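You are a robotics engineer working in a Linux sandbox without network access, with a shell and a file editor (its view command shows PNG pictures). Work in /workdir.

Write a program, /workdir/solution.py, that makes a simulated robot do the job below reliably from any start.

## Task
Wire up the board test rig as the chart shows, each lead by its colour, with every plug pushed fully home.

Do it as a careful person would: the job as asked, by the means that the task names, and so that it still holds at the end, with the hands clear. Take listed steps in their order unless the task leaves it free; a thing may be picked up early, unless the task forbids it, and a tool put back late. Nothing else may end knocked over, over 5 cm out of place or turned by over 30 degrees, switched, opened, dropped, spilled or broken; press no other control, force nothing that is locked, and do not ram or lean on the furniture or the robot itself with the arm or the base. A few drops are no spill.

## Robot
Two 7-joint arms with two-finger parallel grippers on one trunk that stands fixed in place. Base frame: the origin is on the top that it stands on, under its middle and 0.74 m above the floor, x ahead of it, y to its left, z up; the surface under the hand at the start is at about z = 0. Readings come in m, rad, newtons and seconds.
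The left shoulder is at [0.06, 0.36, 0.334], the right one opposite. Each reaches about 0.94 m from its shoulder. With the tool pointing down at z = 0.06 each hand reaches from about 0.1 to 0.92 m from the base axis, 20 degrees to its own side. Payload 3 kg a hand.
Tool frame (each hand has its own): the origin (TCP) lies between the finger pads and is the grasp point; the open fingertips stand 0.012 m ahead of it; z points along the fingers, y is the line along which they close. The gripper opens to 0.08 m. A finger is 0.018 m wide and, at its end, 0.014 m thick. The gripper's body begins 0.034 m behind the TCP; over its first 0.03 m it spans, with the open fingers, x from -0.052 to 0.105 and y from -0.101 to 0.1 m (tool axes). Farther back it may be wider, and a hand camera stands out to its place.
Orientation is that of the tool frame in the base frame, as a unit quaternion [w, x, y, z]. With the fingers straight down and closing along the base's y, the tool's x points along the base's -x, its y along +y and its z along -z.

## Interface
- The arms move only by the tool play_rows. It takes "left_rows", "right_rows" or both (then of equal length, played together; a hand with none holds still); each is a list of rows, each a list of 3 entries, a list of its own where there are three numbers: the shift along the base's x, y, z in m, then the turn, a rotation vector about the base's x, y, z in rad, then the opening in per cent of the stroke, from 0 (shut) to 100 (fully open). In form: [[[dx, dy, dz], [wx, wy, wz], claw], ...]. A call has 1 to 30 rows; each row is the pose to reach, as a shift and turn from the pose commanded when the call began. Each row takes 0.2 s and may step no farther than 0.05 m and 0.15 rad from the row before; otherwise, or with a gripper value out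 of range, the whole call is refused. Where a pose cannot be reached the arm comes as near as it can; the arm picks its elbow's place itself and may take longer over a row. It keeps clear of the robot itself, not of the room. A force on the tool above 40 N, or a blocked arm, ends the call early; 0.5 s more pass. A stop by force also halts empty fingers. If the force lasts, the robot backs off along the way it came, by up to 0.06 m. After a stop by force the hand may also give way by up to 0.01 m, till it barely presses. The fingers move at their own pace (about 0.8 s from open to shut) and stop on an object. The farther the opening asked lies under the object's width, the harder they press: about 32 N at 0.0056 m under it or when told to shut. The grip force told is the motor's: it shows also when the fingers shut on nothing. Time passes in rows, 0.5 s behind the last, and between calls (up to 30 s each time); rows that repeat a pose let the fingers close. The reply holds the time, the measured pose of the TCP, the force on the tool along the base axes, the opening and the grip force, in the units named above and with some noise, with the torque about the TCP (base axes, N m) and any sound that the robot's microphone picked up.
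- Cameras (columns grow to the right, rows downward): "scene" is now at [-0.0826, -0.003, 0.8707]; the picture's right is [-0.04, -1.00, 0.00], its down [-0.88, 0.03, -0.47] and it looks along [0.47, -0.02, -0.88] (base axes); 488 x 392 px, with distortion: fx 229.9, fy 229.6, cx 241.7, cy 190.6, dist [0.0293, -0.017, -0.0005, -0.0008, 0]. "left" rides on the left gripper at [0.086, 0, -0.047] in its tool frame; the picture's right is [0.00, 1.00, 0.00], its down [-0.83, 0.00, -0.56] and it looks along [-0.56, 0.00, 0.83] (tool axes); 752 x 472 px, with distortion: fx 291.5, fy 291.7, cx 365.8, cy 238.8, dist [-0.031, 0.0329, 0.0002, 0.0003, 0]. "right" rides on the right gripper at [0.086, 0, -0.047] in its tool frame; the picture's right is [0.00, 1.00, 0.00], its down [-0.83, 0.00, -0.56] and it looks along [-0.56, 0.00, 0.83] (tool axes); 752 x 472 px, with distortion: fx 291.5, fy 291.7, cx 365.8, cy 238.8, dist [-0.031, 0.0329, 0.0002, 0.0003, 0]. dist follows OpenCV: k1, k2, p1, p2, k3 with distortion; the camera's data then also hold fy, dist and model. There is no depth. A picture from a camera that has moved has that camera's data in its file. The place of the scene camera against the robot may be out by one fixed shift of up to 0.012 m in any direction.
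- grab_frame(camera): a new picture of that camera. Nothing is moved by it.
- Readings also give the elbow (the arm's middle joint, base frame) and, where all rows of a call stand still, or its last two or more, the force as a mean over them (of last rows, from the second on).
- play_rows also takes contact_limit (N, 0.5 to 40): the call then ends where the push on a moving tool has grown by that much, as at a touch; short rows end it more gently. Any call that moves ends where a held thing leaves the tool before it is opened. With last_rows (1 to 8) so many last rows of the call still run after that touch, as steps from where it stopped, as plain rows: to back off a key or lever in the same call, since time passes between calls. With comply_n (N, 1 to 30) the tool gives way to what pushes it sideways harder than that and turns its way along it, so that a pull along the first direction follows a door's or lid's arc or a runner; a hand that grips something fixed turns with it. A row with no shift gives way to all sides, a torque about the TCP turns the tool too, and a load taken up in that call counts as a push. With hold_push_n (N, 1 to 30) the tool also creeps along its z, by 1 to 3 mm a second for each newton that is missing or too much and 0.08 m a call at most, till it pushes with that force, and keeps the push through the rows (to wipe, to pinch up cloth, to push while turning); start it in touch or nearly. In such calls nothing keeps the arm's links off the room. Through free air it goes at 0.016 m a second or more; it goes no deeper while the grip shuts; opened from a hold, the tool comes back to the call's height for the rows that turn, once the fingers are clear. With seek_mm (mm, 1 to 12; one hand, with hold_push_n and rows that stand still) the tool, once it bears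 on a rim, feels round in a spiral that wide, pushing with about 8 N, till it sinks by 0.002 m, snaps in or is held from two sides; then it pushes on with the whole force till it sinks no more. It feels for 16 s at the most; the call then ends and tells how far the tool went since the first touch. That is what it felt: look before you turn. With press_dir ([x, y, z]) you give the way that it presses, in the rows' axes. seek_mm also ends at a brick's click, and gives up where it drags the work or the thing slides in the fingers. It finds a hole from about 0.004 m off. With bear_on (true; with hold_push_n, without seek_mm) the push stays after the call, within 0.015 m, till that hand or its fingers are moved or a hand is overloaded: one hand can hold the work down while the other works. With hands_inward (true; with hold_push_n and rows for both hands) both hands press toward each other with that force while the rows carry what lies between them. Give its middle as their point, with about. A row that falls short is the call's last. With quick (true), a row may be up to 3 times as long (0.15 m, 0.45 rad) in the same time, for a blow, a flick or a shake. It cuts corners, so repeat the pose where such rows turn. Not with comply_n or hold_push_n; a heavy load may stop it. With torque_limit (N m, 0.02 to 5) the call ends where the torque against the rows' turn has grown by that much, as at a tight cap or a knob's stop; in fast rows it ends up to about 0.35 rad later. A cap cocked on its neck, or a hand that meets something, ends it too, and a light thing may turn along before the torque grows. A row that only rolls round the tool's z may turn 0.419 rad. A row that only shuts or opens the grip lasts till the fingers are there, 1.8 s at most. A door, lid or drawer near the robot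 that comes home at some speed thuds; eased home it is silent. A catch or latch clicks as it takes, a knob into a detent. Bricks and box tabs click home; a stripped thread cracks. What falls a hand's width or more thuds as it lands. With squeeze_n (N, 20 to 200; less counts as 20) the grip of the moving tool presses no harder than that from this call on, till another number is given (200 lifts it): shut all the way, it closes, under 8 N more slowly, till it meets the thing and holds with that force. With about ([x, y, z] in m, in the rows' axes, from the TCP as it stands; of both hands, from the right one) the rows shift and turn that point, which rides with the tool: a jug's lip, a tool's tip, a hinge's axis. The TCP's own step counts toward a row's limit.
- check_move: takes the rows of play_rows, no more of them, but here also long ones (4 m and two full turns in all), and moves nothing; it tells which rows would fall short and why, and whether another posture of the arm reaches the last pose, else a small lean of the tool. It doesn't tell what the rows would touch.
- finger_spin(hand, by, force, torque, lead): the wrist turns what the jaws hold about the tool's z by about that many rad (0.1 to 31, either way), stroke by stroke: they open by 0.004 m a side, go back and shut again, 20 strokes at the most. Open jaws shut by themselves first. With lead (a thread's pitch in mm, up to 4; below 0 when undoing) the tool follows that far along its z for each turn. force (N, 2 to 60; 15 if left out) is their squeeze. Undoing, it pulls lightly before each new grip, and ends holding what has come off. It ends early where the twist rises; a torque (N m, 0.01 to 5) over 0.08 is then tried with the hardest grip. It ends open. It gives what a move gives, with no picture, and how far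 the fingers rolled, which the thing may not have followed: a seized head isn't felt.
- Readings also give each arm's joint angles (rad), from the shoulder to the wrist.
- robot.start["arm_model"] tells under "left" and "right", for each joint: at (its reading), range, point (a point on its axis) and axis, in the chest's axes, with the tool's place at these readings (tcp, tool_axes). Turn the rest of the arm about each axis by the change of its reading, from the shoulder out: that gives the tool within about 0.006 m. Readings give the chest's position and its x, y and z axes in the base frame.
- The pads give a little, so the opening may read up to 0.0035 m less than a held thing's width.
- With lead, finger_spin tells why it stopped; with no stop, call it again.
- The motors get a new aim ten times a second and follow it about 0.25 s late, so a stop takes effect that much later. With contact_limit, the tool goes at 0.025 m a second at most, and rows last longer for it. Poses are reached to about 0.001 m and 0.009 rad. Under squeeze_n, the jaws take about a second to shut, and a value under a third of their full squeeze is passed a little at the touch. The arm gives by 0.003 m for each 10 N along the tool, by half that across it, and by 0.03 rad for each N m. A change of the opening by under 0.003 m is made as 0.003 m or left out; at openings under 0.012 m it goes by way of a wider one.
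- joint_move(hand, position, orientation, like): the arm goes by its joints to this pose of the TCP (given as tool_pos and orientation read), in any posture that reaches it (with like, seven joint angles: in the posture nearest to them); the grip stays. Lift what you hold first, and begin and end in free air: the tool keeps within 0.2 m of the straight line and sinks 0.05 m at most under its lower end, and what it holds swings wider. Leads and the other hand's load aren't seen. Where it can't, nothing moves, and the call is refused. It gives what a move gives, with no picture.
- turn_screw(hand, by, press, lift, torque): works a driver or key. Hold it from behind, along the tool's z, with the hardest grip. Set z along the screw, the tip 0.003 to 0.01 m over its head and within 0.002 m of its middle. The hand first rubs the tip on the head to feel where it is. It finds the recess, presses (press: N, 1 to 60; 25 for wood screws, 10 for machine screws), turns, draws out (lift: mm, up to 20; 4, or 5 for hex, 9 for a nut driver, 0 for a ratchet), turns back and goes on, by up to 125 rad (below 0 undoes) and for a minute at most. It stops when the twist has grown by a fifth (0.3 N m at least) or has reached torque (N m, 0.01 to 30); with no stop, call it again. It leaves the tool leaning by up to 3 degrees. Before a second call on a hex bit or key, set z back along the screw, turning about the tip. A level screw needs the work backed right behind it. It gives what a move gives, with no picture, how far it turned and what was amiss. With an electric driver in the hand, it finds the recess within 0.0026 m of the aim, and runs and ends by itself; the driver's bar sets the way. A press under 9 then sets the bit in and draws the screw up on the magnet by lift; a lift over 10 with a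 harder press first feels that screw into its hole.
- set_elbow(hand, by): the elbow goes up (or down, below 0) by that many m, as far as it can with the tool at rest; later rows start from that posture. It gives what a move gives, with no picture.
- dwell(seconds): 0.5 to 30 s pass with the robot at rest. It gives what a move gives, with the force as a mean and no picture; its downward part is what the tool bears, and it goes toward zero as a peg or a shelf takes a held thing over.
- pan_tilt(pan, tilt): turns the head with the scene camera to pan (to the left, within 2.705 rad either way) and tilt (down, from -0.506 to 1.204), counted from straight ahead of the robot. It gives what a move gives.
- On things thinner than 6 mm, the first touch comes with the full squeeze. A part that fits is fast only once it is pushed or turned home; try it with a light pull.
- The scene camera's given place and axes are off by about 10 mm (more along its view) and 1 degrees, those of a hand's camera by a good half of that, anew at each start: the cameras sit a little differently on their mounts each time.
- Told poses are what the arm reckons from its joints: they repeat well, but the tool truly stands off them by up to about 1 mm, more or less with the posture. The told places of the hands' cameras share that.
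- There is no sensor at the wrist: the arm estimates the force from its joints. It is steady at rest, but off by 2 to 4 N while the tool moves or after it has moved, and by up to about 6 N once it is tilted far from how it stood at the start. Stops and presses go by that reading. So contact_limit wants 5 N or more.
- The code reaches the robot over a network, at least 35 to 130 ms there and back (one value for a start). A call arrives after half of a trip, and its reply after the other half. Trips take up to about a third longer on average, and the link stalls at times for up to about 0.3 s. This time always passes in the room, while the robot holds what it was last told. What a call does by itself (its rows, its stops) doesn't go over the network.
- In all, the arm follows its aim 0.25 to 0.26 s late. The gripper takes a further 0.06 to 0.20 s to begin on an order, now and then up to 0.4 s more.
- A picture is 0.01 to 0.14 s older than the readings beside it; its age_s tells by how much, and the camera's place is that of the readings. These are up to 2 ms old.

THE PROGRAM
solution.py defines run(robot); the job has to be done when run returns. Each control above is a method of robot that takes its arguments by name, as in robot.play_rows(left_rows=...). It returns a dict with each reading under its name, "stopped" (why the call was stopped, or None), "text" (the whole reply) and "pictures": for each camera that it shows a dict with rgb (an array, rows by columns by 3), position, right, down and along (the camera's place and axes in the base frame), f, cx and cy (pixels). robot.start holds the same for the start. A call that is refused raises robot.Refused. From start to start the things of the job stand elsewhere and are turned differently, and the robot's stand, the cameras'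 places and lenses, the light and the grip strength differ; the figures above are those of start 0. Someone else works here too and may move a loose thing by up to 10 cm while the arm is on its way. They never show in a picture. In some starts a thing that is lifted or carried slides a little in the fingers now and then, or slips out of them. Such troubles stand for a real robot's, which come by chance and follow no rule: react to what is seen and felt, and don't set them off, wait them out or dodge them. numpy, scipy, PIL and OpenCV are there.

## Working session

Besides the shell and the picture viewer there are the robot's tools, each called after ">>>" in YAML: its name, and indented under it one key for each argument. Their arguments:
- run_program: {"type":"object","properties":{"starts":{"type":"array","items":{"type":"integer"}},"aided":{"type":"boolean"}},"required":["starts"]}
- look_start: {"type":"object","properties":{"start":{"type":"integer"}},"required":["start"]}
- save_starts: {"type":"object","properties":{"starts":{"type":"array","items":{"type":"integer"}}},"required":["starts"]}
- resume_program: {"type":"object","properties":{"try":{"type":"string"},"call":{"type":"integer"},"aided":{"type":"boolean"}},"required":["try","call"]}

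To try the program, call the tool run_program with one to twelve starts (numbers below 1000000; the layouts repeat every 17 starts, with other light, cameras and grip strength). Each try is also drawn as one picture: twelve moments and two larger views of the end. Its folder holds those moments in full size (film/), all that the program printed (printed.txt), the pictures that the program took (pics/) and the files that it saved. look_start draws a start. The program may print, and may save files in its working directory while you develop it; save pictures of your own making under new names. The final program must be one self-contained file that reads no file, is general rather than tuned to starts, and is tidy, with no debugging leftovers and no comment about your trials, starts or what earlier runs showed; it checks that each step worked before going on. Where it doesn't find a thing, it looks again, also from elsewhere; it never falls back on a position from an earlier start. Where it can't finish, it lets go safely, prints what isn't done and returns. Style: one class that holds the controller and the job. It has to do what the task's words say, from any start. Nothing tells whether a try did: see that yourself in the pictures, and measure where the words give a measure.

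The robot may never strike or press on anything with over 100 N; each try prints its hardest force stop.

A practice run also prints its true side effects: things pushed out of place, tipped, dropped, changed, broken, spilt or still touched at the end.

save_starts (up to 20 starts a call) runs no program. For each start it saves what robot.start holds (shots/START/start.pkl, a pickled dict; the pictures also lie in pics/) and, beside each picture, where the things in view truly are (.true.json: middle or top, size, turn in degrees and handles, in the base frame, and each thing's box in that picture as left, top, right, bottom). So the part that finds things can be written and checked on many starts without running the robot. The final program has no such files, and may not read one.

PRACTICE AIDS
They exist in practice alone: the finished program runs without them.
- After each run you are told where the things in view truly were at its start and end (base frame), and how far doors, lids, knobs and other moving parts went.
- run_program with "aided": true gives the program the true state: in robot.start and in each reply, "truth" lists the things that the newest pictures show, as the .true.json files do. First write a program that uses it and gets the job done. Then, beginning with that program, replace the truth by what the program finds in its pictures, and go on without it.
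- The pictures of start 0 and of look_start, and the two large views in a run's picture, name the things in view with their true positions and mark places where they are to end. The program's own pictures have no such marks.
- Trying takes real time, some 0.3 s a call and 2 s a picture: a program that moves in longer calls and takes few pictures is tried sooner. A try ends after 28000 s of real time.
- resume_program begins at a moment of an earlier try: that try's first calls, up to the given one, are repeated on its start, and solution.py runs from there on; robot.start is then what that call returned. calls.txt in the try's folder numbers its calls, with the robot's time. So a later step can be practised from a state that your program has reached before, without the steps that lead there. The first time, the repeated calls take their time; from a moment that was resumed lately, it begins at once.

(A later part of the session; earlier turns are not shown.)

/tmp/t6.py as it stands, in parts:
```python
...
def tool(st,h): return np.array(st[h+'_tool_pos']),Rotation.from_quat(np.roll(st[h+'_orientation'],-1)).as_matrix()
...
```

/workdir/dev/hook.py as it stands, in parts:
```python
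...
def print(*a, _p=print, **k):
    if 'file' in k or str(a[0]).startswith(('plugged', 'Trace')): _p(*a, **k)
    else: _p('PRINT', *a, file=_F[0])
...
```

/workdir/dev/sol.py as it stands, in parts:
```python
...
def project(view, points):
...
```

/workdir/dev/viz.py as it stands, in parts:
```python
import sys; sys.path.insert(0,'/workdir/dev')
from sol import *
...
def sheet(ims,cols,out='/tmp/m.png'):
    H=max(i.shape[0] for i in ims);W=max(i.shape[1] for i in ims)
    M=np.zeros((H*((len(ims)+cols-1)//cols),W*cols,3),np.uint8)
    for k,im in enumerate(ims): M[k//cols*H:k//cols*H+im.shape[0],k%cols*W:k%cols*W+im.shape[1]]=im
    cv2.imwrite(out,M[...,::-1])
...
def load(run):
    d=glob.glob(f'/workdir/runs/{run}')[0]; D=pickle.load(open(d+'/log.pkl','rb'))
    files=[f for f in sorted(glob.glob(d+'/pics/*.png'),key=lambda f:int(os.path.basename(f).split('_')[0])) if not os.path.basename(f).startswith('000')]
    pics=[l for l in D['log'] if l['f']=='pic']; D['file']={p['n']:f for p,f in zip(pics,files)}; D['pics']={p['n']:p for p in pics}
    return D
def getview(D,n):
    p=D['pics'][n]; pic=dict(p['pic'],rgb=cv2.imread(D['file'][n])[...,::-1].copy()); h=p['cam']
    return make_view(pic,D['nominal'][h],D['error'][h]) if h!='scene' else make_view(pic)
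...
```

View /tmp/m1.png

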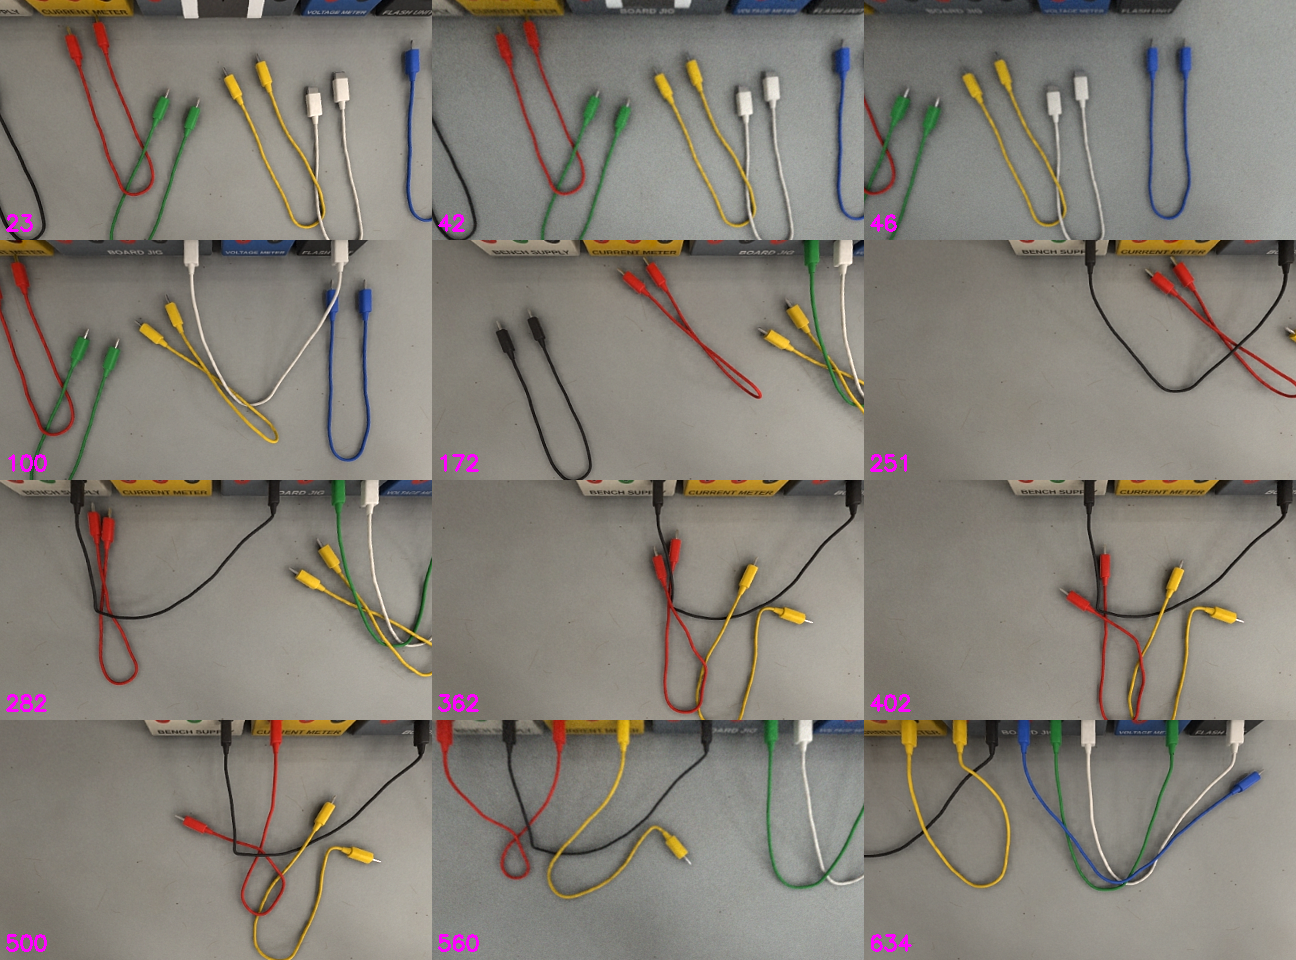

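```bash
cd /workdir; sed -n '/#260 /,/#292 /p' runs/017_start18/notes.txt | cut -c1-200 | grep -v "^= lo"; grep -n "rigs\|= measure_rig" runs/017_start18/notes.txt
```

```text
   #260 PIC
= next_step PLUG r <yellow [372.7 111.9   7.2] yaw 3 c1.96> >current meter COM <at [-21.   0.] yaw 0.0 tilt 0.28 b0 l0 h0> land None cost -3.1
> carry_out (PLUG r <yellow [372.7 111.9   7.2] yaw 3 c1.96> >current meter COM <at [-21.   0.] yaw 0.0 tilt 0.28 b0 l0 h0> land None cost -3.1)
> take (<yellow [372.7 111.9   7.2] yaw 3 c1.96>, <at [-21.   0.] yaw 0.0 tilt 0.28 b0 l0 h0>)
   #261 joint r t574  -> [387.8 109.7 143.4] F [ 0.6 -1.5  0.8] g15.1 q [ 1.6  0.5 -0.7  2.1  0.5  0.8  0.6]   
   #262 joint r t576  -> [365.6 111.7 135.4] F [ 1.5 -1.3  0.1] g15.1 q [ 1.7  0.4 -0.6  2.3 -0.   0.4  1.1]   
   #263 play_ r t577 [  0.1  -0.2 -74.2] -> [365.6 111.   60.6] F [ 0.  -1.9  0.2] g21.1 q    
   #264 PIC
= fit [386.7 112.7   7.2] e[-0.3  0.1  3.3] -> [387.5 112.6   6.1] e[-5.   1.1  4.8] 48/63
   #265 play_ r t578 [  1.   -0.2 -26.1] -> [366.8 111.3  34.2] F [ 1.6 -1.8  0.4] g21.1 q    
   #266 play_ r t580 [ -0.2  -0.5 -19. ] -> [366.7 110.7  16.2] F [ 0.6 -1.3  1.2] g21.1 q    
   #267 play_ r t582 [0. 0. 0.] -> [366.7 110.7  16.1] F [ 0.5 -1.4  1.2] g11.7 q    
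  truth [(array([373., 111.,   9.]), 5.0, 79), (array([299., 108.,   6.]), 102.0, 90)]
   #268 play_ r t586 [ 0.   0.  78.9] -> [366.4 110.6  94.4] F [ 1.  -1.4  1.4] g11.7 q [ 1.6  0.5 -0.5  2.3 -0.   0.3  1. ]   
> aim (<yellow [372.7 111.9   7.2] yaw 3 c1.96>, current meter COM, [-17.5   0.1  15.4] e[-179.8  -15.7  179.9])
   #269 play_ r t588 [ 33.9 -17.6   0.7] -> [400.8  92.8  95.1] F [ 0.4 -1.3  1.5] g11.7 q [ 1.5  0.5 -0.5  2.3  0.   0.3  1. ]   
   #270 play_ r t589 [ 22.5   0.2 -17. ] -> [423.1  93.6  78.1] F [ 0.9 -0.4  1.8] g11.7 q    
   #271 PIC
= socket_offset [ 0.  -0.1  0. ]
= aim [470.3 111.   40. ] e[0.  0.  0.1]
  truth [(array([429.,  93.,  71.]), 2.0, 79), (array([309., 110.,   6.]), 145.0, 90)]
> enter (_, [470.3 111.   40. ] e[0.  0.  0.1], [-17.5   0.1  15.4] e[-179.8  -15.7  179.9])
   #272 play_ r t590 [ 3.2 17.3 -4. ] -> [426.4 110.5  74. ] F [ 0.4 -1.5 -0.6] g11.7 q    
   #273 play_ r t591 [  1.9   0.4 -23.9] -> [427.9 110.7  50.7] F [-0.2 -1.9  2.4] g11.7 q    
   #274 play_ r t592 [ 2.4  0.2 -0.6] -> [430.5 110.8  50.2] F [ 0.6 -1.3  2.2] g11.7 q    
   #275 play_ r t595 [10.5  0.   0. ] -> [438.6 111.3  49.7] F [-4.5 -1.5  3.1] g11.7 q    
= enter [  570. -1290.  2230.]
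> push_home (_, [470.3 111.   40. ] e[0.  0.  0.1], [-17.5   0.1  15.4] e[-179.8  -15.7  179.9], [  570. -1290.  2230.])
   #276 play_ r t598 [ 9.3 -0.1  0.3] -> [438.8 111.8  49.8] F [-27.8  -5.7   6.5] g11.5 q    
   #277 play_ r t599 [ 2.3 -1.3  1.3] -> [439.7 111.7  50.5] F [-29.6  -4.3   6.3] g11.2 q    
   #278 play_ r t601 [ 1.7 -0.9  1.2] -> [440.5 111.7  52.2] F [-31.3  -3.7   7.3] g11.2 q    
   #279 play_ r t602 [ 1.2 -0.7  1.5] -> [442.7 111.3  55.2] F [-28.7  -2.2   8. ] g11.2 q    
   #280 play_ r t604 [ 2.  -0.2  1.7] -> [445.5 111.6  58.6] F [-27.6  -2.   11.2] g11.2 q    
   #281 play_ r t605 [ 2.4 -0.2  2.7] -> [450.4 111.6  63. ] F [-23.8  -2.5  13.7] g11.2 q    
   #282 play_ r t607 [ 1.5 -0.4  3.4] -> [453.9 111.6  65.9] F [-19.3  -1.2  11.6] g11.2 q    
   #283 play_ r t609 [-6.   0.   2.8] -> [454.  109.9  66. ] F [-4.6  1.9  4.3] g11.2 q    
   #284 play_ r t610 [-1.5  1.   0.6] -> [453.3 107.8  64.7] F [-0.8 -1.6  2.1] g11.2 q    
!! push_home RuntimeError('the plug does not snap home')
!! carry_out RuntimeError('the plug does not snap home')
PRINT Trouble: the plug does not snap home
> let_go ()
   #285 play_ r t613 [-70.   -0.1   2. ] -> [384.3 108.2  67.1] F [ 0.9 -1.8  0.8] g11.2 q    
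   #286 play_ r t615 [ 0.   0.  27.9] -> [383.8 108.   95.3] F [ 1.6 -1.4  1.1] g11.2 q [ 1.6  0.5 -0.5  2.2  0.   0.3  1.1]   
> lay_down (PLUG r <yellow [372.7 111.9   7.2] yaw 3 c1.96> >current meter COM <at [-21.   0.] yaw 0.0 tilt 0.28 b0 l0 h0> land None cost -3.1)
= laying_pose [363.3 110.9  15.2] e[180.   15.8 180. ]
   #287 play_ r t617 [-20.5   2.9  -0.3] -> [363.6 110.9  94.7] F [ 0.7 -1.9  0.3] g11.2 q [ 1.6  0.5 -0.6  2.3 -0.   0.3  1.1]   
   #288 play_ r t618 [ -0.3   0.  -39.5] -> [363.2 111.2  55.5] F [ 0.4 -0.3  1.8] g11.2 q    
   #289 play_ r t620 [  0.1  -0.3 -40.3] -> [363.8 111.2  29.2] F [ 1.  -1.8  2.2] g11.2 q   STOP stopped in row 8 (right hand): the force on the tool changed by as much as was asked; the commanded po
   #290 play_ r t621 [0. 0. 0.] -> [363.8 111.2  29.1] F [ 0.9 -1.8  1.9] g20.3 q    
   #291 play_ r t631 [  0.    0.  220.9] -> [362.9 111.  250.4] F [ 0.2 -0.7  0.8] g20.3 q [ 1.8  0.1 -0.7  2.2 -0.3  0.7  1.2]   
> reseat (yellow, current meter COM)
   #292 joint r t632  -> [448.2 111.4 189.9] F [ 0.  -2.4  0. ] g20.3 q [ 1.4  0.4 -0.5  1.9  0.4  1.   0.6]   
25:= measure_rig [470.1 -19.    0. ] e[ 0.   0.  -0.1]
51:= measure_rig [470.5 -17.9   0. ] e[0.  0.  0.1]
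```

```bash
cd /workdir; sed -n '/#318 /,/#336 /p' runs/017_start18/notes.txt | cut -c1-160 | grep -v "^= lo"; echo; sed -n '/#769 /,/#801 /p' runs/017_start41/notes.txt | cut -c1-160 | grep -v "^= lo"
```

```text
   #318 play_ r t670 [-3. -0. -0.] -> [437.7 111.3  49.5] F [-2.5 -2.5  1.9] g11.2 q    
   #319 play_ r t679 [0. 0. 0.] -> [441.6 110.7  54.4] F [-6.5 -2.3  1.3] g11.2 q   STOP stopped in row 4 (right hand): it sank and bears again, or is held from
left_tool_pos: [0.5999, 0.3301, 0.78]
left_orientation: [0.344, 0.001, 0.939, -0.001]
left_force: [-1.2, 0.5, 1.7]
left_mean force: [-0.85, 0.44, 1.46]
left_ft_torque: [-0.07, 0.06, -0.25]
left_finger_gap: 0.021
left_finger_force: 0.1
left_joint angles: [2.061, 0.36, -2.334, 1.379, 0.41
= enter [ 1440. -3160.  1280.]
> push_home (_, [470.3 111.   40. ] e[0.  0.  0.1], [-17.6   0.   15. ] e[-179.8  -15.9  180. ], [ 1440. -3160.  1280.])
   #320 play_ r t681 [8.4 0.3 0. ] -> [442.  111.   54.6] F [-19.3  -7.6   5.9] g11.2 q    
   #321 play_ r t683 [ 4.6 -1.3  1.4] -> [442.1 111.   54.7] F [-30.9  -8.7   6.4] g11.2 q    
   #322 play_ r t685 [-9.7 -1.7  1.5] -> [442.1 110.5  54.7] F [-1.9  5.9 -5.3] g11.2 q    
   #323 play_ r t688 [ 8.5  2.7 -4.4] -> [442.1 110.7  54.7] F [-28.4 -12.2  12.6] g11.2 q    
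   #324 play_ r t689 [ 1.8 -2.7  1. ] -> [442.1 110.7  54.8] F [-30.7  -5.2   9.3] g11.2 q    
   #325 play_ r t691 [-9.6 -0.6  2.4] -> [442.1 110.5  54.7] F [-4.8  4.8 -3.1] g11.2 q    
   #326 play_ r t693 [8.5 2.4 1.1] -> [442.3 110.7  54.6] F [-26.7  -6.4   1.2] g11.2 q    
   #327 play_ r t695 [ 2.4 -1.   2.4] -> [442.4 110.7  54.7] F [-29.8  -3.5  -2.6] g11.2 q    
   #328 play_ r t696 [ 1.4 -0.1  1.2] -> [442.5 110.8  54.9] F [-34.2  -4.   -3.7] g11.2 q    
   #329 play_ r t698 [-10.7  -0.3  -1.5] -> [442.4 110.7  54.8] F [-7.2  3.1 -6.3] g11.2 q    
   #330 play_ r t701 [ 8.2  1.9 -6.5] -> [442.4 110.8  54.8] F [-32.6 -11.5  12.9] g11.2 q    
   #331 play_ r t702 [-10.2  -2.5   3.5] -> [442.4 110.5  54.7] F [-2.3  5.5 -3.8] g11.2 q    
   #332 play_ r t705 [8.2 2.6 2.7] -> [442.5 110.7  55. ] F [-24.1  -7.2  -0.8] g11.2 q    
   #333 play_ r t707 [ 3.1 -1.2  3.6] -> [442.6 110.4  55.6] F [-29.1  -4.1  -6.3] g11.2 q    
   #334 play_ r t709 [ 1.6 -0.2  1.9] -> [442.9 110.4  56. ] F [-32.4  -1.4 -10.3] g11.2 q    
   #335 play_ r t710 [-10.2   0.5  -3.5] -> [442.8 110.3  56. ] F [-7.6  1.3 -8. ] g11.2 q    
!! push_home RuntimeError('the plug does not snap home')
!! carry_out RuntimeError('the plug does not snap home')
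PRINT Trouble: the plug does not snap home
> let_go ()
   #336 play_ r t713 [-59.5  -0.1   2. ] -> [388.4 109.2  63.3] F [ 1.4 -0.5  1.9] g11.2 q    

   #769 PIC
= next_step PLUG l <blue [ 393.9 -137.6    7.6] yaw -39 c1.93> >voltage meter V <at [-21.   0.] yaw 0.2 tilt 0.33 b0 l0 h0> land None cost -2.7
> carry_out (PLUG l <blue [ 393.9 -137.6    7.6] yaw -39 c1.93> >voltage meter V <at [-21.   0.] yaw 0.2 tilt 0.33 b0 l0 h0> land None cost -2.7)
> take (<blue [ 393.9 -137.6    7.6] yaw -39 c1.93>, <at [-21.   0.] yaw 0.2 tilt 0.33 b0 l0 h0>)
   #770 joint l t1484  -> [ 407.1 -135.   139.5] F [ 1.3  1.2 -0.3] g20.1 q [ 1.4  0.4 -0.4  2.1  0.2  0.6  0.5]   
   #771 joint l t1485  -> [ 388.1 -133.6  135.2] F [ 1.9 -0.6 -0.1] g20.1 q [ 1.5  0.4 -0.5  2.3  0.   0.2  0.6]   
   #772 play_ l t1487 [  0.3   0.4 -73.8] -> [ 389.1 -132.5   61.1] F [ 1.5 -0.1  0.3] g25.2 q    
   #773 PIC
= fit [ 404.8 -146.4    7.6] e[  0.1  -0.1 -38.7] -> [ 405.2 -146.5    5.7] e[  0.7   2.2 -40.6] 41/63
   #774 play_ l t1488 [  0.2  -0.4 -26.4] -> [ 388.8 -133.1   34.4] F [ 1.1 -0.3  1.1] g25.2 q    
   #775 play_ l t1490 [  0.5   0.2 -19. ] -> [ 389.5 -133.3   15.2] F [1.1 0.5 1. ] g25.2 q    
   #776 play_ l t1492 [0. 0. 0.] -> [ 389.5 -133.3   15.4] F [1.1 0.5 1.1] g11.2 q    
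  truth [(array([458., -18.,  40.]), 0.0, 90), (array([ 395., -138.,   10.]), -38.0, 71)]
   #777 play_ l t1493 [-6.9  0.   2. ] -> [ 382.5 -133.6   17.9] F [2.2 0.3 0.4] g11.2 q    
   #778 play_ l t1496 [ 0.   0.  77.1] -> [ 382.6 -133.    95. ] F [ 1.5  0.1 -1.3] g11.2 q [ 1.4  0.5 -0.4  2.3  0.1  0.1  0.5]   
> aim (<blue [ 393.9 -137.6    7.6] yaw -39 c1.93>, voltage meter V, [-16.9   0.   15.6] e[-180.   -18.7  180. ])
   #779 play_ l t1498 [17.   1.8 -0.6] -> [ 398.9 -131.5   94.1] F [ 2.2  1.3 -0.6] g11.2 q [ 1.7  0.6 -0.7  2.2  0.2  0.3  1. ]   
   #780 play_ l t1499 [ 23.7   0.3 -16.7] -> [ 423.  -131.    77.4] F [ 2.7  0.7 -0.3] g11.2 q    
   #781 PIC
= socket_offset None
   #782 play_ l t1501 [ -0.4 -36.2   0. ] -> [ 422.8 -166.6   77.6] F [ 1.8  1.7 -0.6] g11.2 q    
   #783 PIC
= socket_offset None
   #784 play_ l t1502 [-0.2 17.4 -0.2] -> [ 422.4 -149.3   77. ] F [2.4 0.  0.5] g11.2 q    
   #785 PIC
= socket_offset None
= aim [ 469.6 -149.2   40. ] e[ 0.  0. -0.]
  truth [(array([458., -18.,  40.]), 0.0, 90), (array([ 430., -149.,   71.]), 0.0, 72)]
> enter (_, [ 469.6 -149.2   40. ] e[ 0.  0. -0.], [-16.9   0.   15.6] e[-180.   -18.7  180. ])
   #786 play_ l t1503 [ 3.2  0.1 -3.6] -> [ 425.5 -149.9   73.8] F [ 1.4 -0.8  0.5] g11.2 q    
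   #787 play_ l t1504 [  2.1   0.7 -24.4] -> [ 427.5 -149.3   49.3] F [2.9 2.6 0.5] g11.2 q    
   #788 play_ l t1505 [2.1 0.1 0.1] -> [ 429.9 -148.6   49.3] F [ 1.5  0.9 -0.4] g11.2 q    
   #789 play_ l t1508 [10.5 -0.   0. ] -> [ 437.7 -149.6   49. ] F [-5.9  1.1  1.3] g11.2 q    
= enter [1480.  920. -400.]
> push_home (_, [ 469.6 -149.2   40. ] e[ 0.  0. -0.], [-16.9   0.   15.6] e[-180.   -18.7  180. ], [1480.  920. -400.])
   #790 play_ l t1510 [8.6 0.  0.5] -> [ 437.9 -149.7   49.4] F [-26.1   5.4   2.7] g11.2 q    
   #791 play_ l t1512 [2.5 1.3 0.9] -> [ 438.  -149.9   49.8] F [-30.6   5.2   3.6] g11.2 q    
   #792 play_ l t1514 [-9.6  1.3  1.2] -> [ 438.6 -147.6   51.9] F [-6.1 -1.  -1.3] g11.2 q    
   #793 play_ l t1516 [ 8.5 -0.6 -2.7] -> [ 438.5 -148.9   50.9] F [-27.2   4.9   7.3] g11.2 q    
   #794 play_ l t1518 [ 2.2  1.2 -0.1] -> [ 438.6 -149.    50.9] F [-32.5   6.2   8.4] g11.2 q    
   #795 play_ l t1520 [-10.2   1.6   2.6] -> [ 438.7 -146.2   51.7] F [-6.5 -2.3 -1. ] g11.2 q    
   #796 play_ l t1522 [ 8.4 -1.   2.2] -> [ 439.7 -146.7   53.4] F [-25.4   3.6   2.8] g11.2 q    
   #797 play_ l t1524 [2.7 0.8 3.3] -> [ 443.2 -146.9   58.1] F [-22.4   0.8   3.8] g11.6 q    
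   #798 play_ l t1526 [ 3.6 -0.   3.7] -> [ 450.7 -147.    62.3] F [-16.2   0.2   5.4] g11.9 q    
   #799 play_ l t1528 [ 1.5 -0.2  4.1] -> [ 453.5 -146.9   64.3] F [-10.3  -2.   -0.5] g11.9 q    
   #800 play_ l t1529 [-3.5 -0.9 -0. ] -> [ 453.4 -146.5   64.7] F [-3.   0.  -1.4] g11.9 q    
!! push_home RuntimeError('the plug does not snap home')
!! carry_out RuntimeError('the plug does not snap home')
PRINT Trouble: the plug does not snap home
> let_go ()
   #801 play_ l t1533 [-70.8   0.    2. ] -> [ 384.3 -145.3   67.1] F [ 2.1  0.2 -0.5] g11.9 q    
```

```bash
cd /workdir; cat dev/viz.py; cat > dev/t40.py <<'E'
import sys; sys.path.insert(0,'/workdir/dev')
from viz import *
ims=[]
for spec in sys.argv[1:]:
    run,ns=spec.split(':'); D=load(run)
    for n in map(int,ns.split(',')):
        v=getview(D,n); c=project(v,v.tool[0]).astype(int)
        im=v.rgb[c[1]-70:c[1]+70,c[0]-70:c[0]+70]; im=cv2.resize(im,None,fx=3,fy=3,interpolation=cv2.INTER_CUBIC)
        cv2.putText(im,f'{run} {n}',(5,20),0,.6,(255,0,255),2); ims.append(im)
sheet(ims,3)
E
grep -B3 "= socket_offset" runs/017_start18/notes.txt | grep PIC | tr -d '\n'; python3 dev/t40.py 017_start18:271,160,264 017_start41:781,785,773
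```

```text
import sys; sys.path.insert(0,'/workdir/dev')
from sol import *
def crop(view,share,pose,shape,size=240,half=None,text=''):
    c=project(view,place(pose,[-0.014,0,0])); d=within(view.pose,place(pose,[-0.014,0,0]))[2]
    half=half or 0.03*291/d; k=size/(2*half)
    M=np.array([[-k,0,size/2+k*c[0]],[0,-k,size/2+k*c[1]]])
    a=cv2.warpAffine(view.rgb,M,(size,size),flags=cv2.INTER_CUBIC); a=np.clip(a*(120/max(np.median(view.rgb),40)),0,255).astype(np.uint8)
    b=cv2.warpAffine((share*255).astype(np.uint8),M,(size,size),flags=cv2.INTER_LINEAR); b=np.dstack([b]*3)
    pts,_=outline(view,pose,shape)
    for p in np.r_[project(view,place(pose,pts)),project(view,place(pose,[[shape.pin,0,0]]))]:
        q=M@np.r_[p,1]
        cv2.circle(b,(int(q[0]*8),int(q[1]*8)),8,(255,0,255),-1,cv2.LINE_AA,3); cv2.circle(a,(int(q[0]*8),int(q[1]*8)),4,(0,255,255),-1,cv2.LINE_AA,3)
    cv2.putText(a,text,(2,12),0,0.4,(255,0,255),1)
    return np.hstack([a,b])
def sheet(ims,cols,out='/tmp/m.png'):
    H=max(i.shape[0] for i in ims);W=max(i.shape[1] for i in ims)
    M=np.zeros((H*((len(ims)+cols-1)//cols),W*cols,3),np.uint8)
    for k,im in enumerate(ims): M[k//cols*H:k//cols*H+im.shape[0],k%cols*W:k%cols*W+im.shape[1]]=im
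    cv2.imwrite(out,M[...,::-1])
import pickle,glob,os
np.set_printoptions(precision=1,suppress=True,linewidth=200)
def load(run):
    d=glob.glob(f'/workdir/runs/{run}')[0]; D=pickle.load(open(d+'/log.pkl','rb'))
    files=[f for f in sorted(glob.glob(d+'/pics/*.png'),key=lambda f:int(os.path.basename(f).split('_')[0])) if not os.path.basename(f).startswith('000')]
    pics=[l for l in D['log'] if l['f']=='pic']; D['file']={p['n']:f for p,f in zip(pics,files)}; D['pics']={p['n']:p for p in pics}
    return D
def getview(D,n):
    p=D['pics'][n]; pic=dict(p['pic'],rgb=cv2.imread(D['file'][n])[...,::-1].copy()); h=p['cam']
    return make_view(pic,D['nominal'][h],D['error'][h]) if h!='scene' else make_view(pic)
def getbench(D,n,plugged=()):
    rig=D['rigs'][D['pics'][n]['cam']]; return bench_map(getview(D,n),rig,plugged),rig
   #62 PIC   #88 PIC   #112 PIC   #114 PIC   #161 PIC   #191 PIC   #271 PIC   #313 PIC   #375 PIC   #419 PIC   #459 PIC   #491 PIC   #528 PIC   #530 PIC   #586 PIC   #588 PIC   #590 PICTraceback (most recent call last):
  File "/workdir/dev/t40.py", line 7, in <module>
    v=getview(D,n); c=project(v,v.tool[0]).astype(int)
  File "/workdir/dev/viz.py", line 28, in getview
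    p=D['pics'][n]; pic=dict(p['pic'],rgb=cv2.imread(D['file'][n])[...,::-1].copy()); h=p['cam']
      ~~~~~~~~~^^^
KeyError: 160
```

View /tmp/m.png

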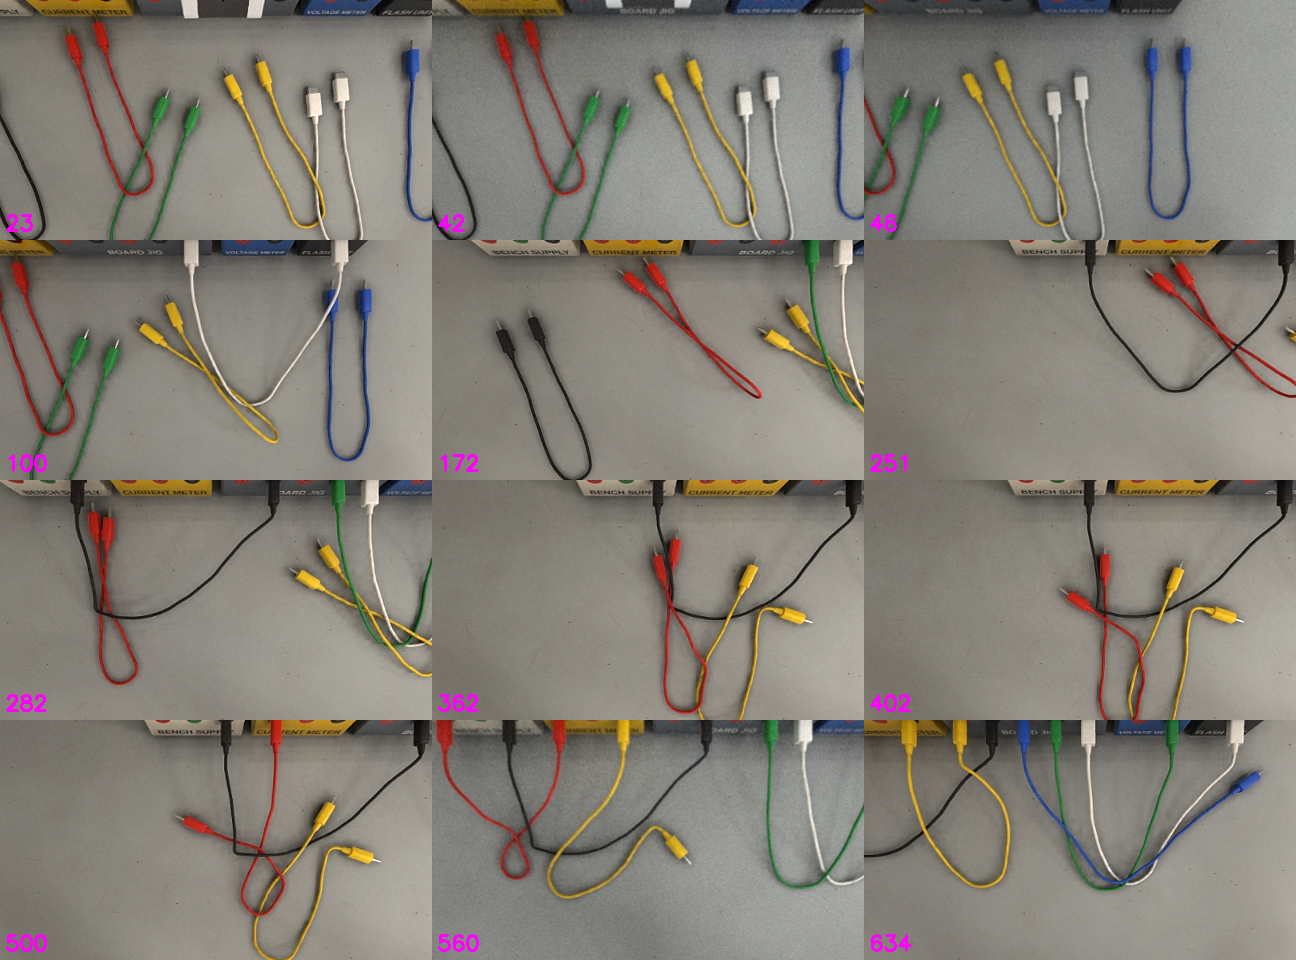

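```bash
cd /workdir; python3 dev/t40.py 017_start18:271,161,264 017_start41:781,785,773
```

```text
(no output)
```

View /tmp/m.png

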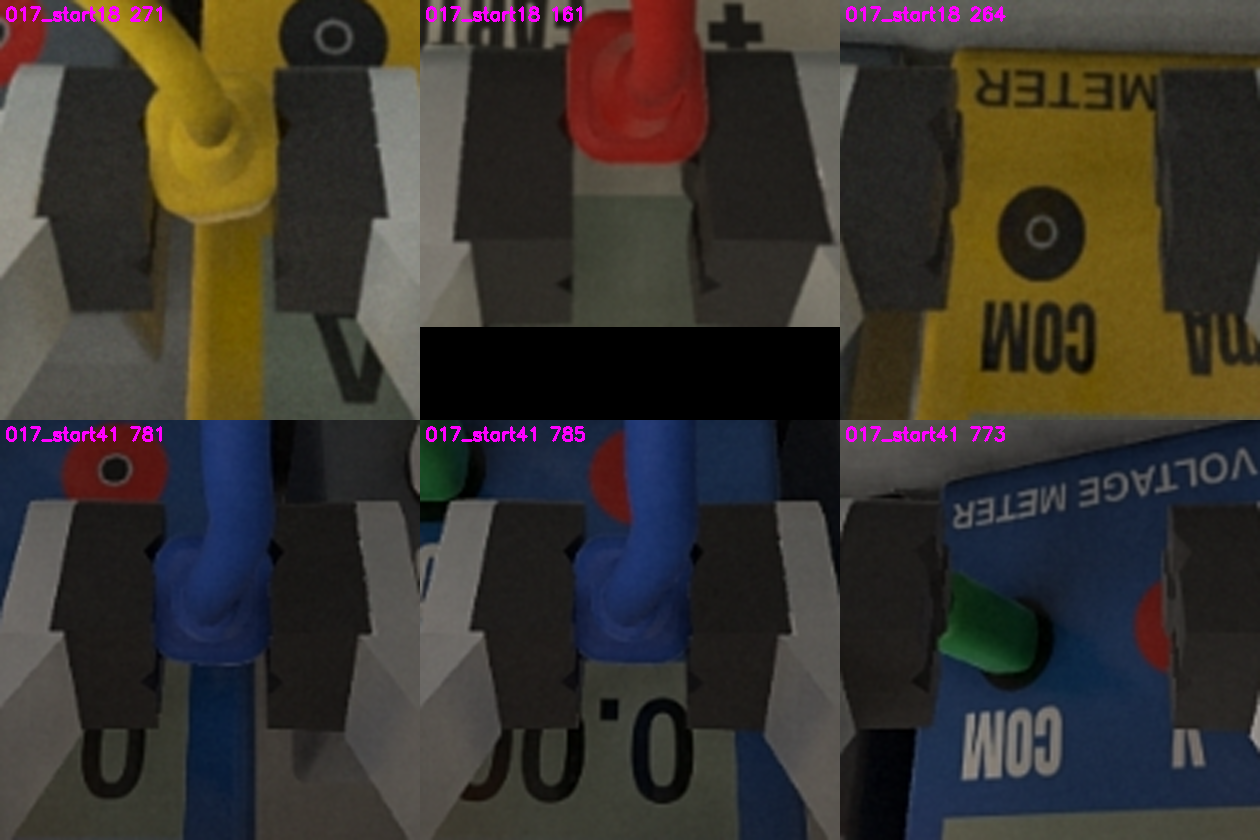

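View /workdir/runs/017_start41/film.png

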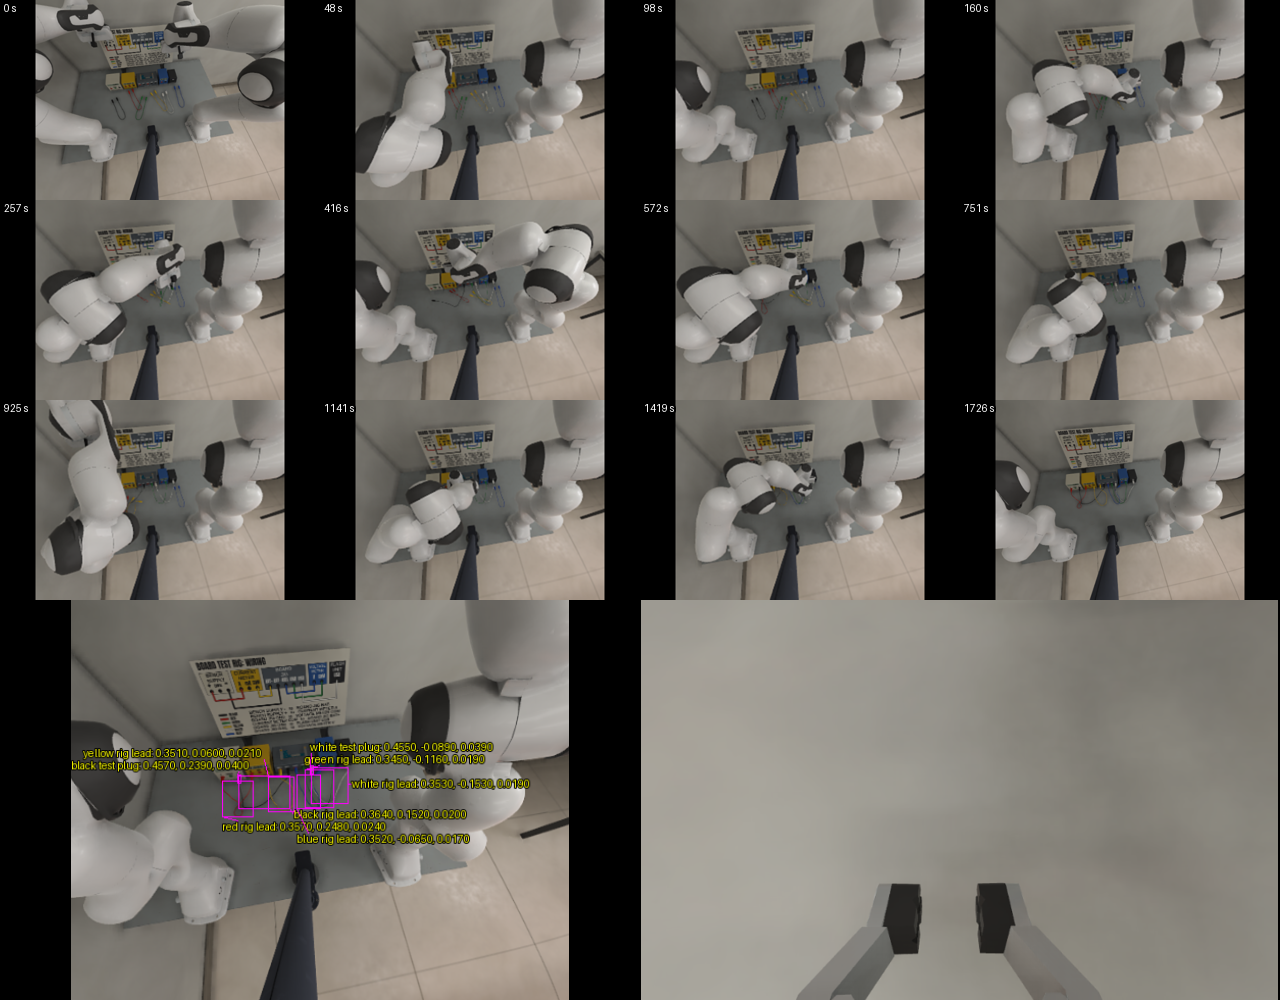

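```bash
cd /workdir; ls runs; cat dev/mont.py; python3 - <<'E'
import glob,cv2,numpy as np
seen={}
for d in sorted(glob.glob('/workdir/runs/0*_start*')):
    s=int(d.split('start')[1])%17
    f=[x for x in sorted(glob.glob(d+'/pics/*_scene.png')) if '/000_' not in x]
    if f: seen[s]=f[0]
print(sorted(seen))
ims=[]
for s in sorted(seen)[:6]:
    im=cv2.imread(seen[s]); cv2.putText(im,str(s),(5,25),0,.8,(255,0,255),2); ims.append(im)
cv2.imwrite('/tmp/m.png',np.vstack([np.hstack(ims[:3]),np.hstack(ims[3:6])]))
E
```

```text
002_start2
003_start0
004_start0
004_start12
004_start14
004_start2
005_start0
006_start0
006_start2
007_start0
007_start2
007_start5
008_start0
008_start2
008_start5
009_start0
009_start12
009_start14
009_start2
009_start5
010_start14
011_start12
011_start3
011_start8
012_start1
012_start14
013_start14
013_start8
014_start16
014_start5
015_start1
015_start12
015_start14
015_start2
015_start3
015_start7
016_start18
016_start24
016_start29
016_start33
017_start18
017_start37
017_start41
017_start46
017_start48
import sys
from PIL import Image, ImageDraw
def mont(files, out, cols=2, scale=1.0, rot=True, crop=None):
    ims=[]
    for f in files:
        im=Image.open(f).convert('RGB')
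        if crop: im=im.crop(crop)
        if rot and 'scene' not in f and 'film' not in f: im=im.rotate(180)
        im=im.resize((int(im.width*scale),int(im.height*scale)),Image.LANCZOS)
        ImageDraw.Draw(im).text((4,4),f.split('/')[-1],fill=(255,0,255)); ims.append(im)
    w=max(i.width for i in ims);h=max(i.height for i in ims)
    W=Image.new('RGB',(w*cols,h*((len(ims)+cols-1)//cols)))
    for k,i in enumerate(ims): W.paste(i,((k%cols)*w,(k//cols)*h))
    W.save(out)
if __name__=='__main__':
    mont(sys.argv[3:], '/tmp/m.png', int(sys.argv[1]), float(sys.argv[2]))
[0, 1, 2, 3, 5, 7, 8, 12, 14, 16]
```

View /tmp/m.png

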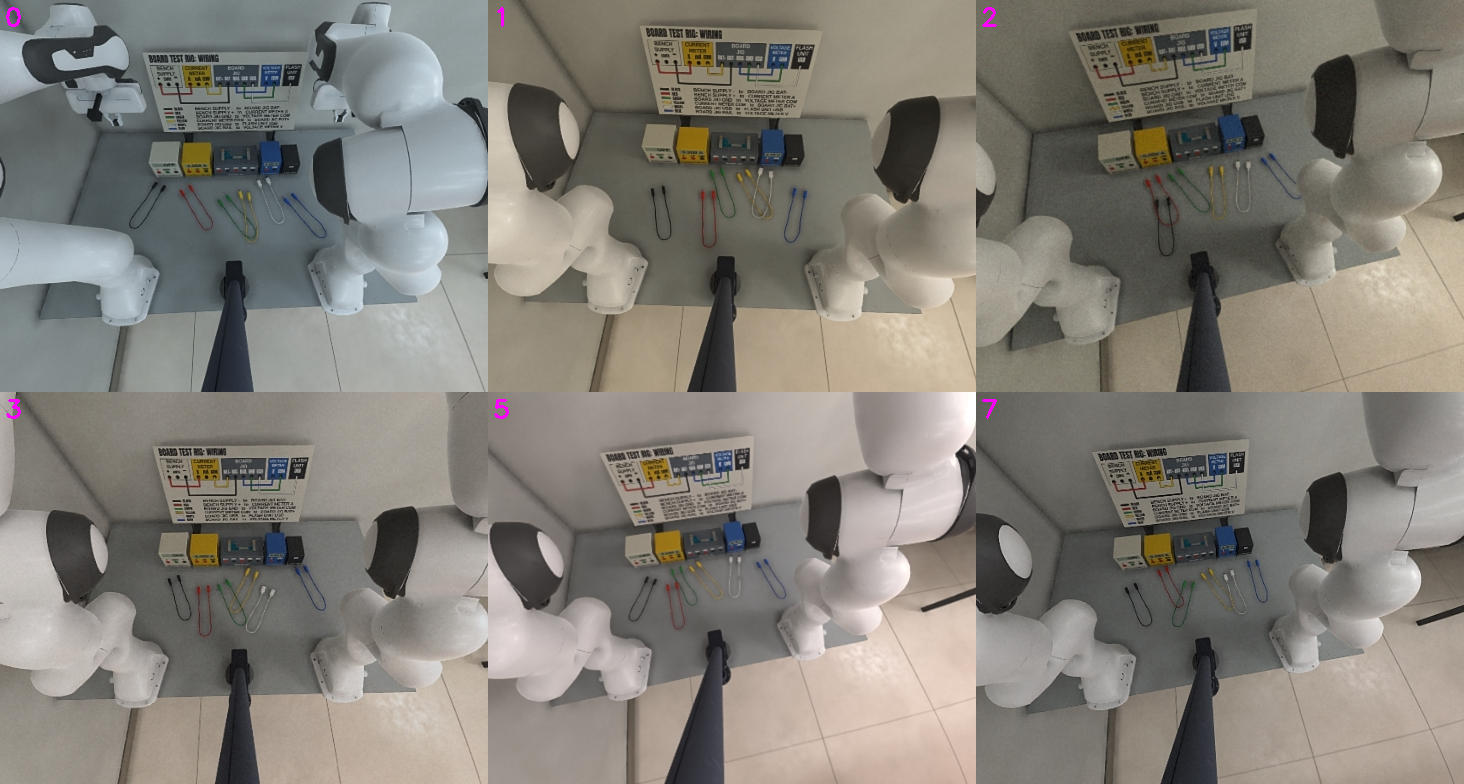

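```bash
cd /workdir; grep -h REFUSED runs/017_*/notes.txt | cut -c1-330 | head -20; sed -n '/#291 /,/#312 /p' runs/017_start41/notes.txt | grep -v REFUSED | cut -c1-175 | head -30
```

```text
   #405 REFUSED joint_move it found no way there; nothing moved [328.9 300.  135. ] [ 1.7  0.8 -0.6  1.7  0.3  0.7  0.7]
   #480 REFUSED joint_move it found no way there; nothing moved [ 345.7 -257.1  135. ] [ 1.9  0.8 -0.8  1.8  0.5  0.7  0.6]
   #115 REFUSED joint_move it found no way there; nothing moved [346.4  16.6 424.6] [ 2.5  0.9 -2.1  2.1  0.8  1.8  0.1]
   #181 REFUSED joint_move it found no way there; nothing moved [368.1 268.8 135. ] [ 1.8  0.8 -0.7  1.7  0.5  0.6  0.5]
   #295 REFUSED joint_move it found no way there; nothing moved [352.2 -37.1 388. ] [ 2.5  0.9 -1.9  2.   0.8  1.6  0.5]
   #298 REFUSED joint_move it found no way there; nothing moved [349.6 -37.1 498. ] [ 2.2  1.  -2.1  1.7  0.9  2.1  0.2]
   #301 REFUSED joint_move it found no way there; nothing moved [350.6 -28.9 498.2] [ 2.7  0.4 -2.1  1.8  0.4  1.7  0.5]
   #304 REFUSED joint_move it found no way there; nothing moved [369.6 118.8 498. ] [ 2.3  0.8 -2.3  2.   0.7  2.  -2.7]
   #307 REFUSED joint_move it found no way there; nothing moved [369.6 118.8 438. ] [ 2.3  0.7 -2.2  2.1  0.7  2.  -2.7]
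   #311 REFUSED joint_move it found no way there; nothing moved [321.4  96.9 336.6] [ 2.7  0.5 -2.3  2.4  0.7  1.7 -2.4]
   #148 REFUSED joint_move it found no way there; nothing moved [380.5 317.9 149.3] [ 1.5  0.9 -0.5  1.3  0.2  1.   1.3]
   #150 REFUSED joint_move it found no way there; nothing moved [377.7 354.9 135. ] [ 1.4  1.  -0.4  1.1  0.1  1.   1.4]
   #640 REFUSED joint_move it found no way there; nothing moved [ 360.1 -311.9  135. ] [ 1.5  0.8 -0.4  1.5  0.1  0.8  1.2]
   #682 REFUSED joint_move it found no way there; nothing moved [ 322.6 -320.3  135. ] [ 1.6  0.8 -0.5  1.6  0.3  0.7  0.4]
   #715 REFUSED joint_move it found no way there; nothing moved [ 330.5 -267.2  135. ] [ 1.7  0.7 -0.5  1.8  0.2  0.5  0.7]
   #750 REFUSED joint_move it found no way there; nothing moved [ 356.2 -253.2  135. ] [ 1.9  0.8 -0.8  1.8  0.5  0.6  0.7]
   #291 play_ l t580 [0. 0. 0.] -> [359.6 -37.6  15.7] F [1.8 1.1 0.9] g10.9 q    
  truth [(array([363., -31.,   6.]), 238.0, 90), (array([393., -58.,   6.]), 214.0, 90)]
   #292 play_ l t584 [ 0.   0.  79.3] -> [359.1 -37.1  94.5] F [ 3.   0.7 -0.9] g10.9 q [ 1.9  0.5 -0.9  2.4  0.3  0.6  1.6]   
> lay_out (PLUG l <yellow [361.2 -32.    5.8] yaw 58 c1.95> >jig BAT+ <at [-21.   0.] yaw -0.2 tilt 0.25 b0 l0 h0> land [389.6 138.8   0. ] cost -1.2)
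   #293 play_ l t589 [ -2.6   0.  110. ] -> [357.4 -37.5 203.9] F [ 0.8  0.4 -1.2] g10.9 q [ 2.1  0.1 -1.1  2.4 -0.   0.8  1.6]   
   #294 play_ l t597 [ -5.2   0.4 184.1] -> [351.4 -36.4 388.3] F [ 1.   1.  -0.5] g10.9 q [ 2.1 -0.4 -1.1  2.1 -0.3  1.3  1.4]   
   #296 play_ l t598 [ 0.8 -0.7 -0.3] -> [352.4 -37.7 387.9] F [0.1 0.7 0.1] g10.9 q    
   #297 play_ l t603 [ -2.8   0.6 110.1] -> [349.6 -36.9 498.3] F [ 0.2 -0.3 -0.9] g10.9 q [ 2.2 -0.4 -1.1  1.8 -0.2  1.6  1.2]   
   #299 play_ l t604 [ 0.  -0.2 -0.3] -> [349.5 -37.1 498.2] F [ 1.1 -0.3  0. ] g10.9 q    
   #300 play_ l t605 [ 1.1  8.2 -0. ] -> [350.9 -28.7 498. ] F [ 0.1 -0.1 -0.8] g10.9 q [ 2.2 -0.4 -1.1  1.8 -0.2  1.6  1. ]   
   #302 play_ l t606 [-0.3 -0.2  0.2] -> [350.9 -28.6 497.8] F [-0.1 -0.4 -0.1] g10.9 q    
   #303 play_ l t612 [ 18.7 147.4   0.2] -> [368.8 118.6 498.5] F [0.8 0.8 0.7] g10.9 q [ 2.4 -1.4 -0.9  2.  -0.7  2.  -1.1]   
   #305 play_ l t613 [ 0.8  0.2 -0.5] -> [369.9 118.1 498.2] F [ 0.1  0.5 -0.1] g10.9 q    
   #306 play_ l t616 [ -0.3   0.7 -60.2] -> [369.8 119.5 437.5] F [0.2 0.1 2.3] g10.9 q [ 2.3 -1.4 -1.   2.1 -0.7  1.9 -1.1]   
   #308 play_ l t617 [-0.2 -0.7  0.5] -> [369.5 118.3 438.2] F [0.1 1.5 1.7] g10.9 q    
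   #309 play_ l t623 [-49.9  -4.5 -90.2] -> [320.2 100.8 350. ] F [1.1 1.8 1. ] g10.9 q [ 2.2 -1.4 -1.2  2.3 -0.6  1.7 -1.2]  STOP stopped in row 11 (left hand): the arm was b
!! lay_out RuntimeError('the lead is caught or has left the fingers')
!! carry_out RuntimeError('the lead is caught or has left the fingers')
PRINT Trouble: the lead is caught or has left the fingers
> let_go ()
> lay_down (PLUG l <yellow [361.2 -32.    5.8] yaw 58 c1.95> >jig BAT+ <at [-21.   0.] yaw -0.2 tilt 0.25 b0 l0 h0> land [389.6 138.8   0. ] cost -1.2)
= laying_pose [342.6  25.8  15.1] e[180.   14.3 180. ]
   #310 play_ l t624 [  1.2  -3.9 -13.4] -> [320.4  96.5 335.9] F [1.8 1.3 2.4] g10.9 q [ 2.1 -1.4 -1.2  2.4 -0.6  1.6 -1.1]   
   #312 play_ l t625 [1.  0.4 0.7] -> [322.2  97.5 337.8] F [0.2 0.3 1.6] g10.9 q    
```

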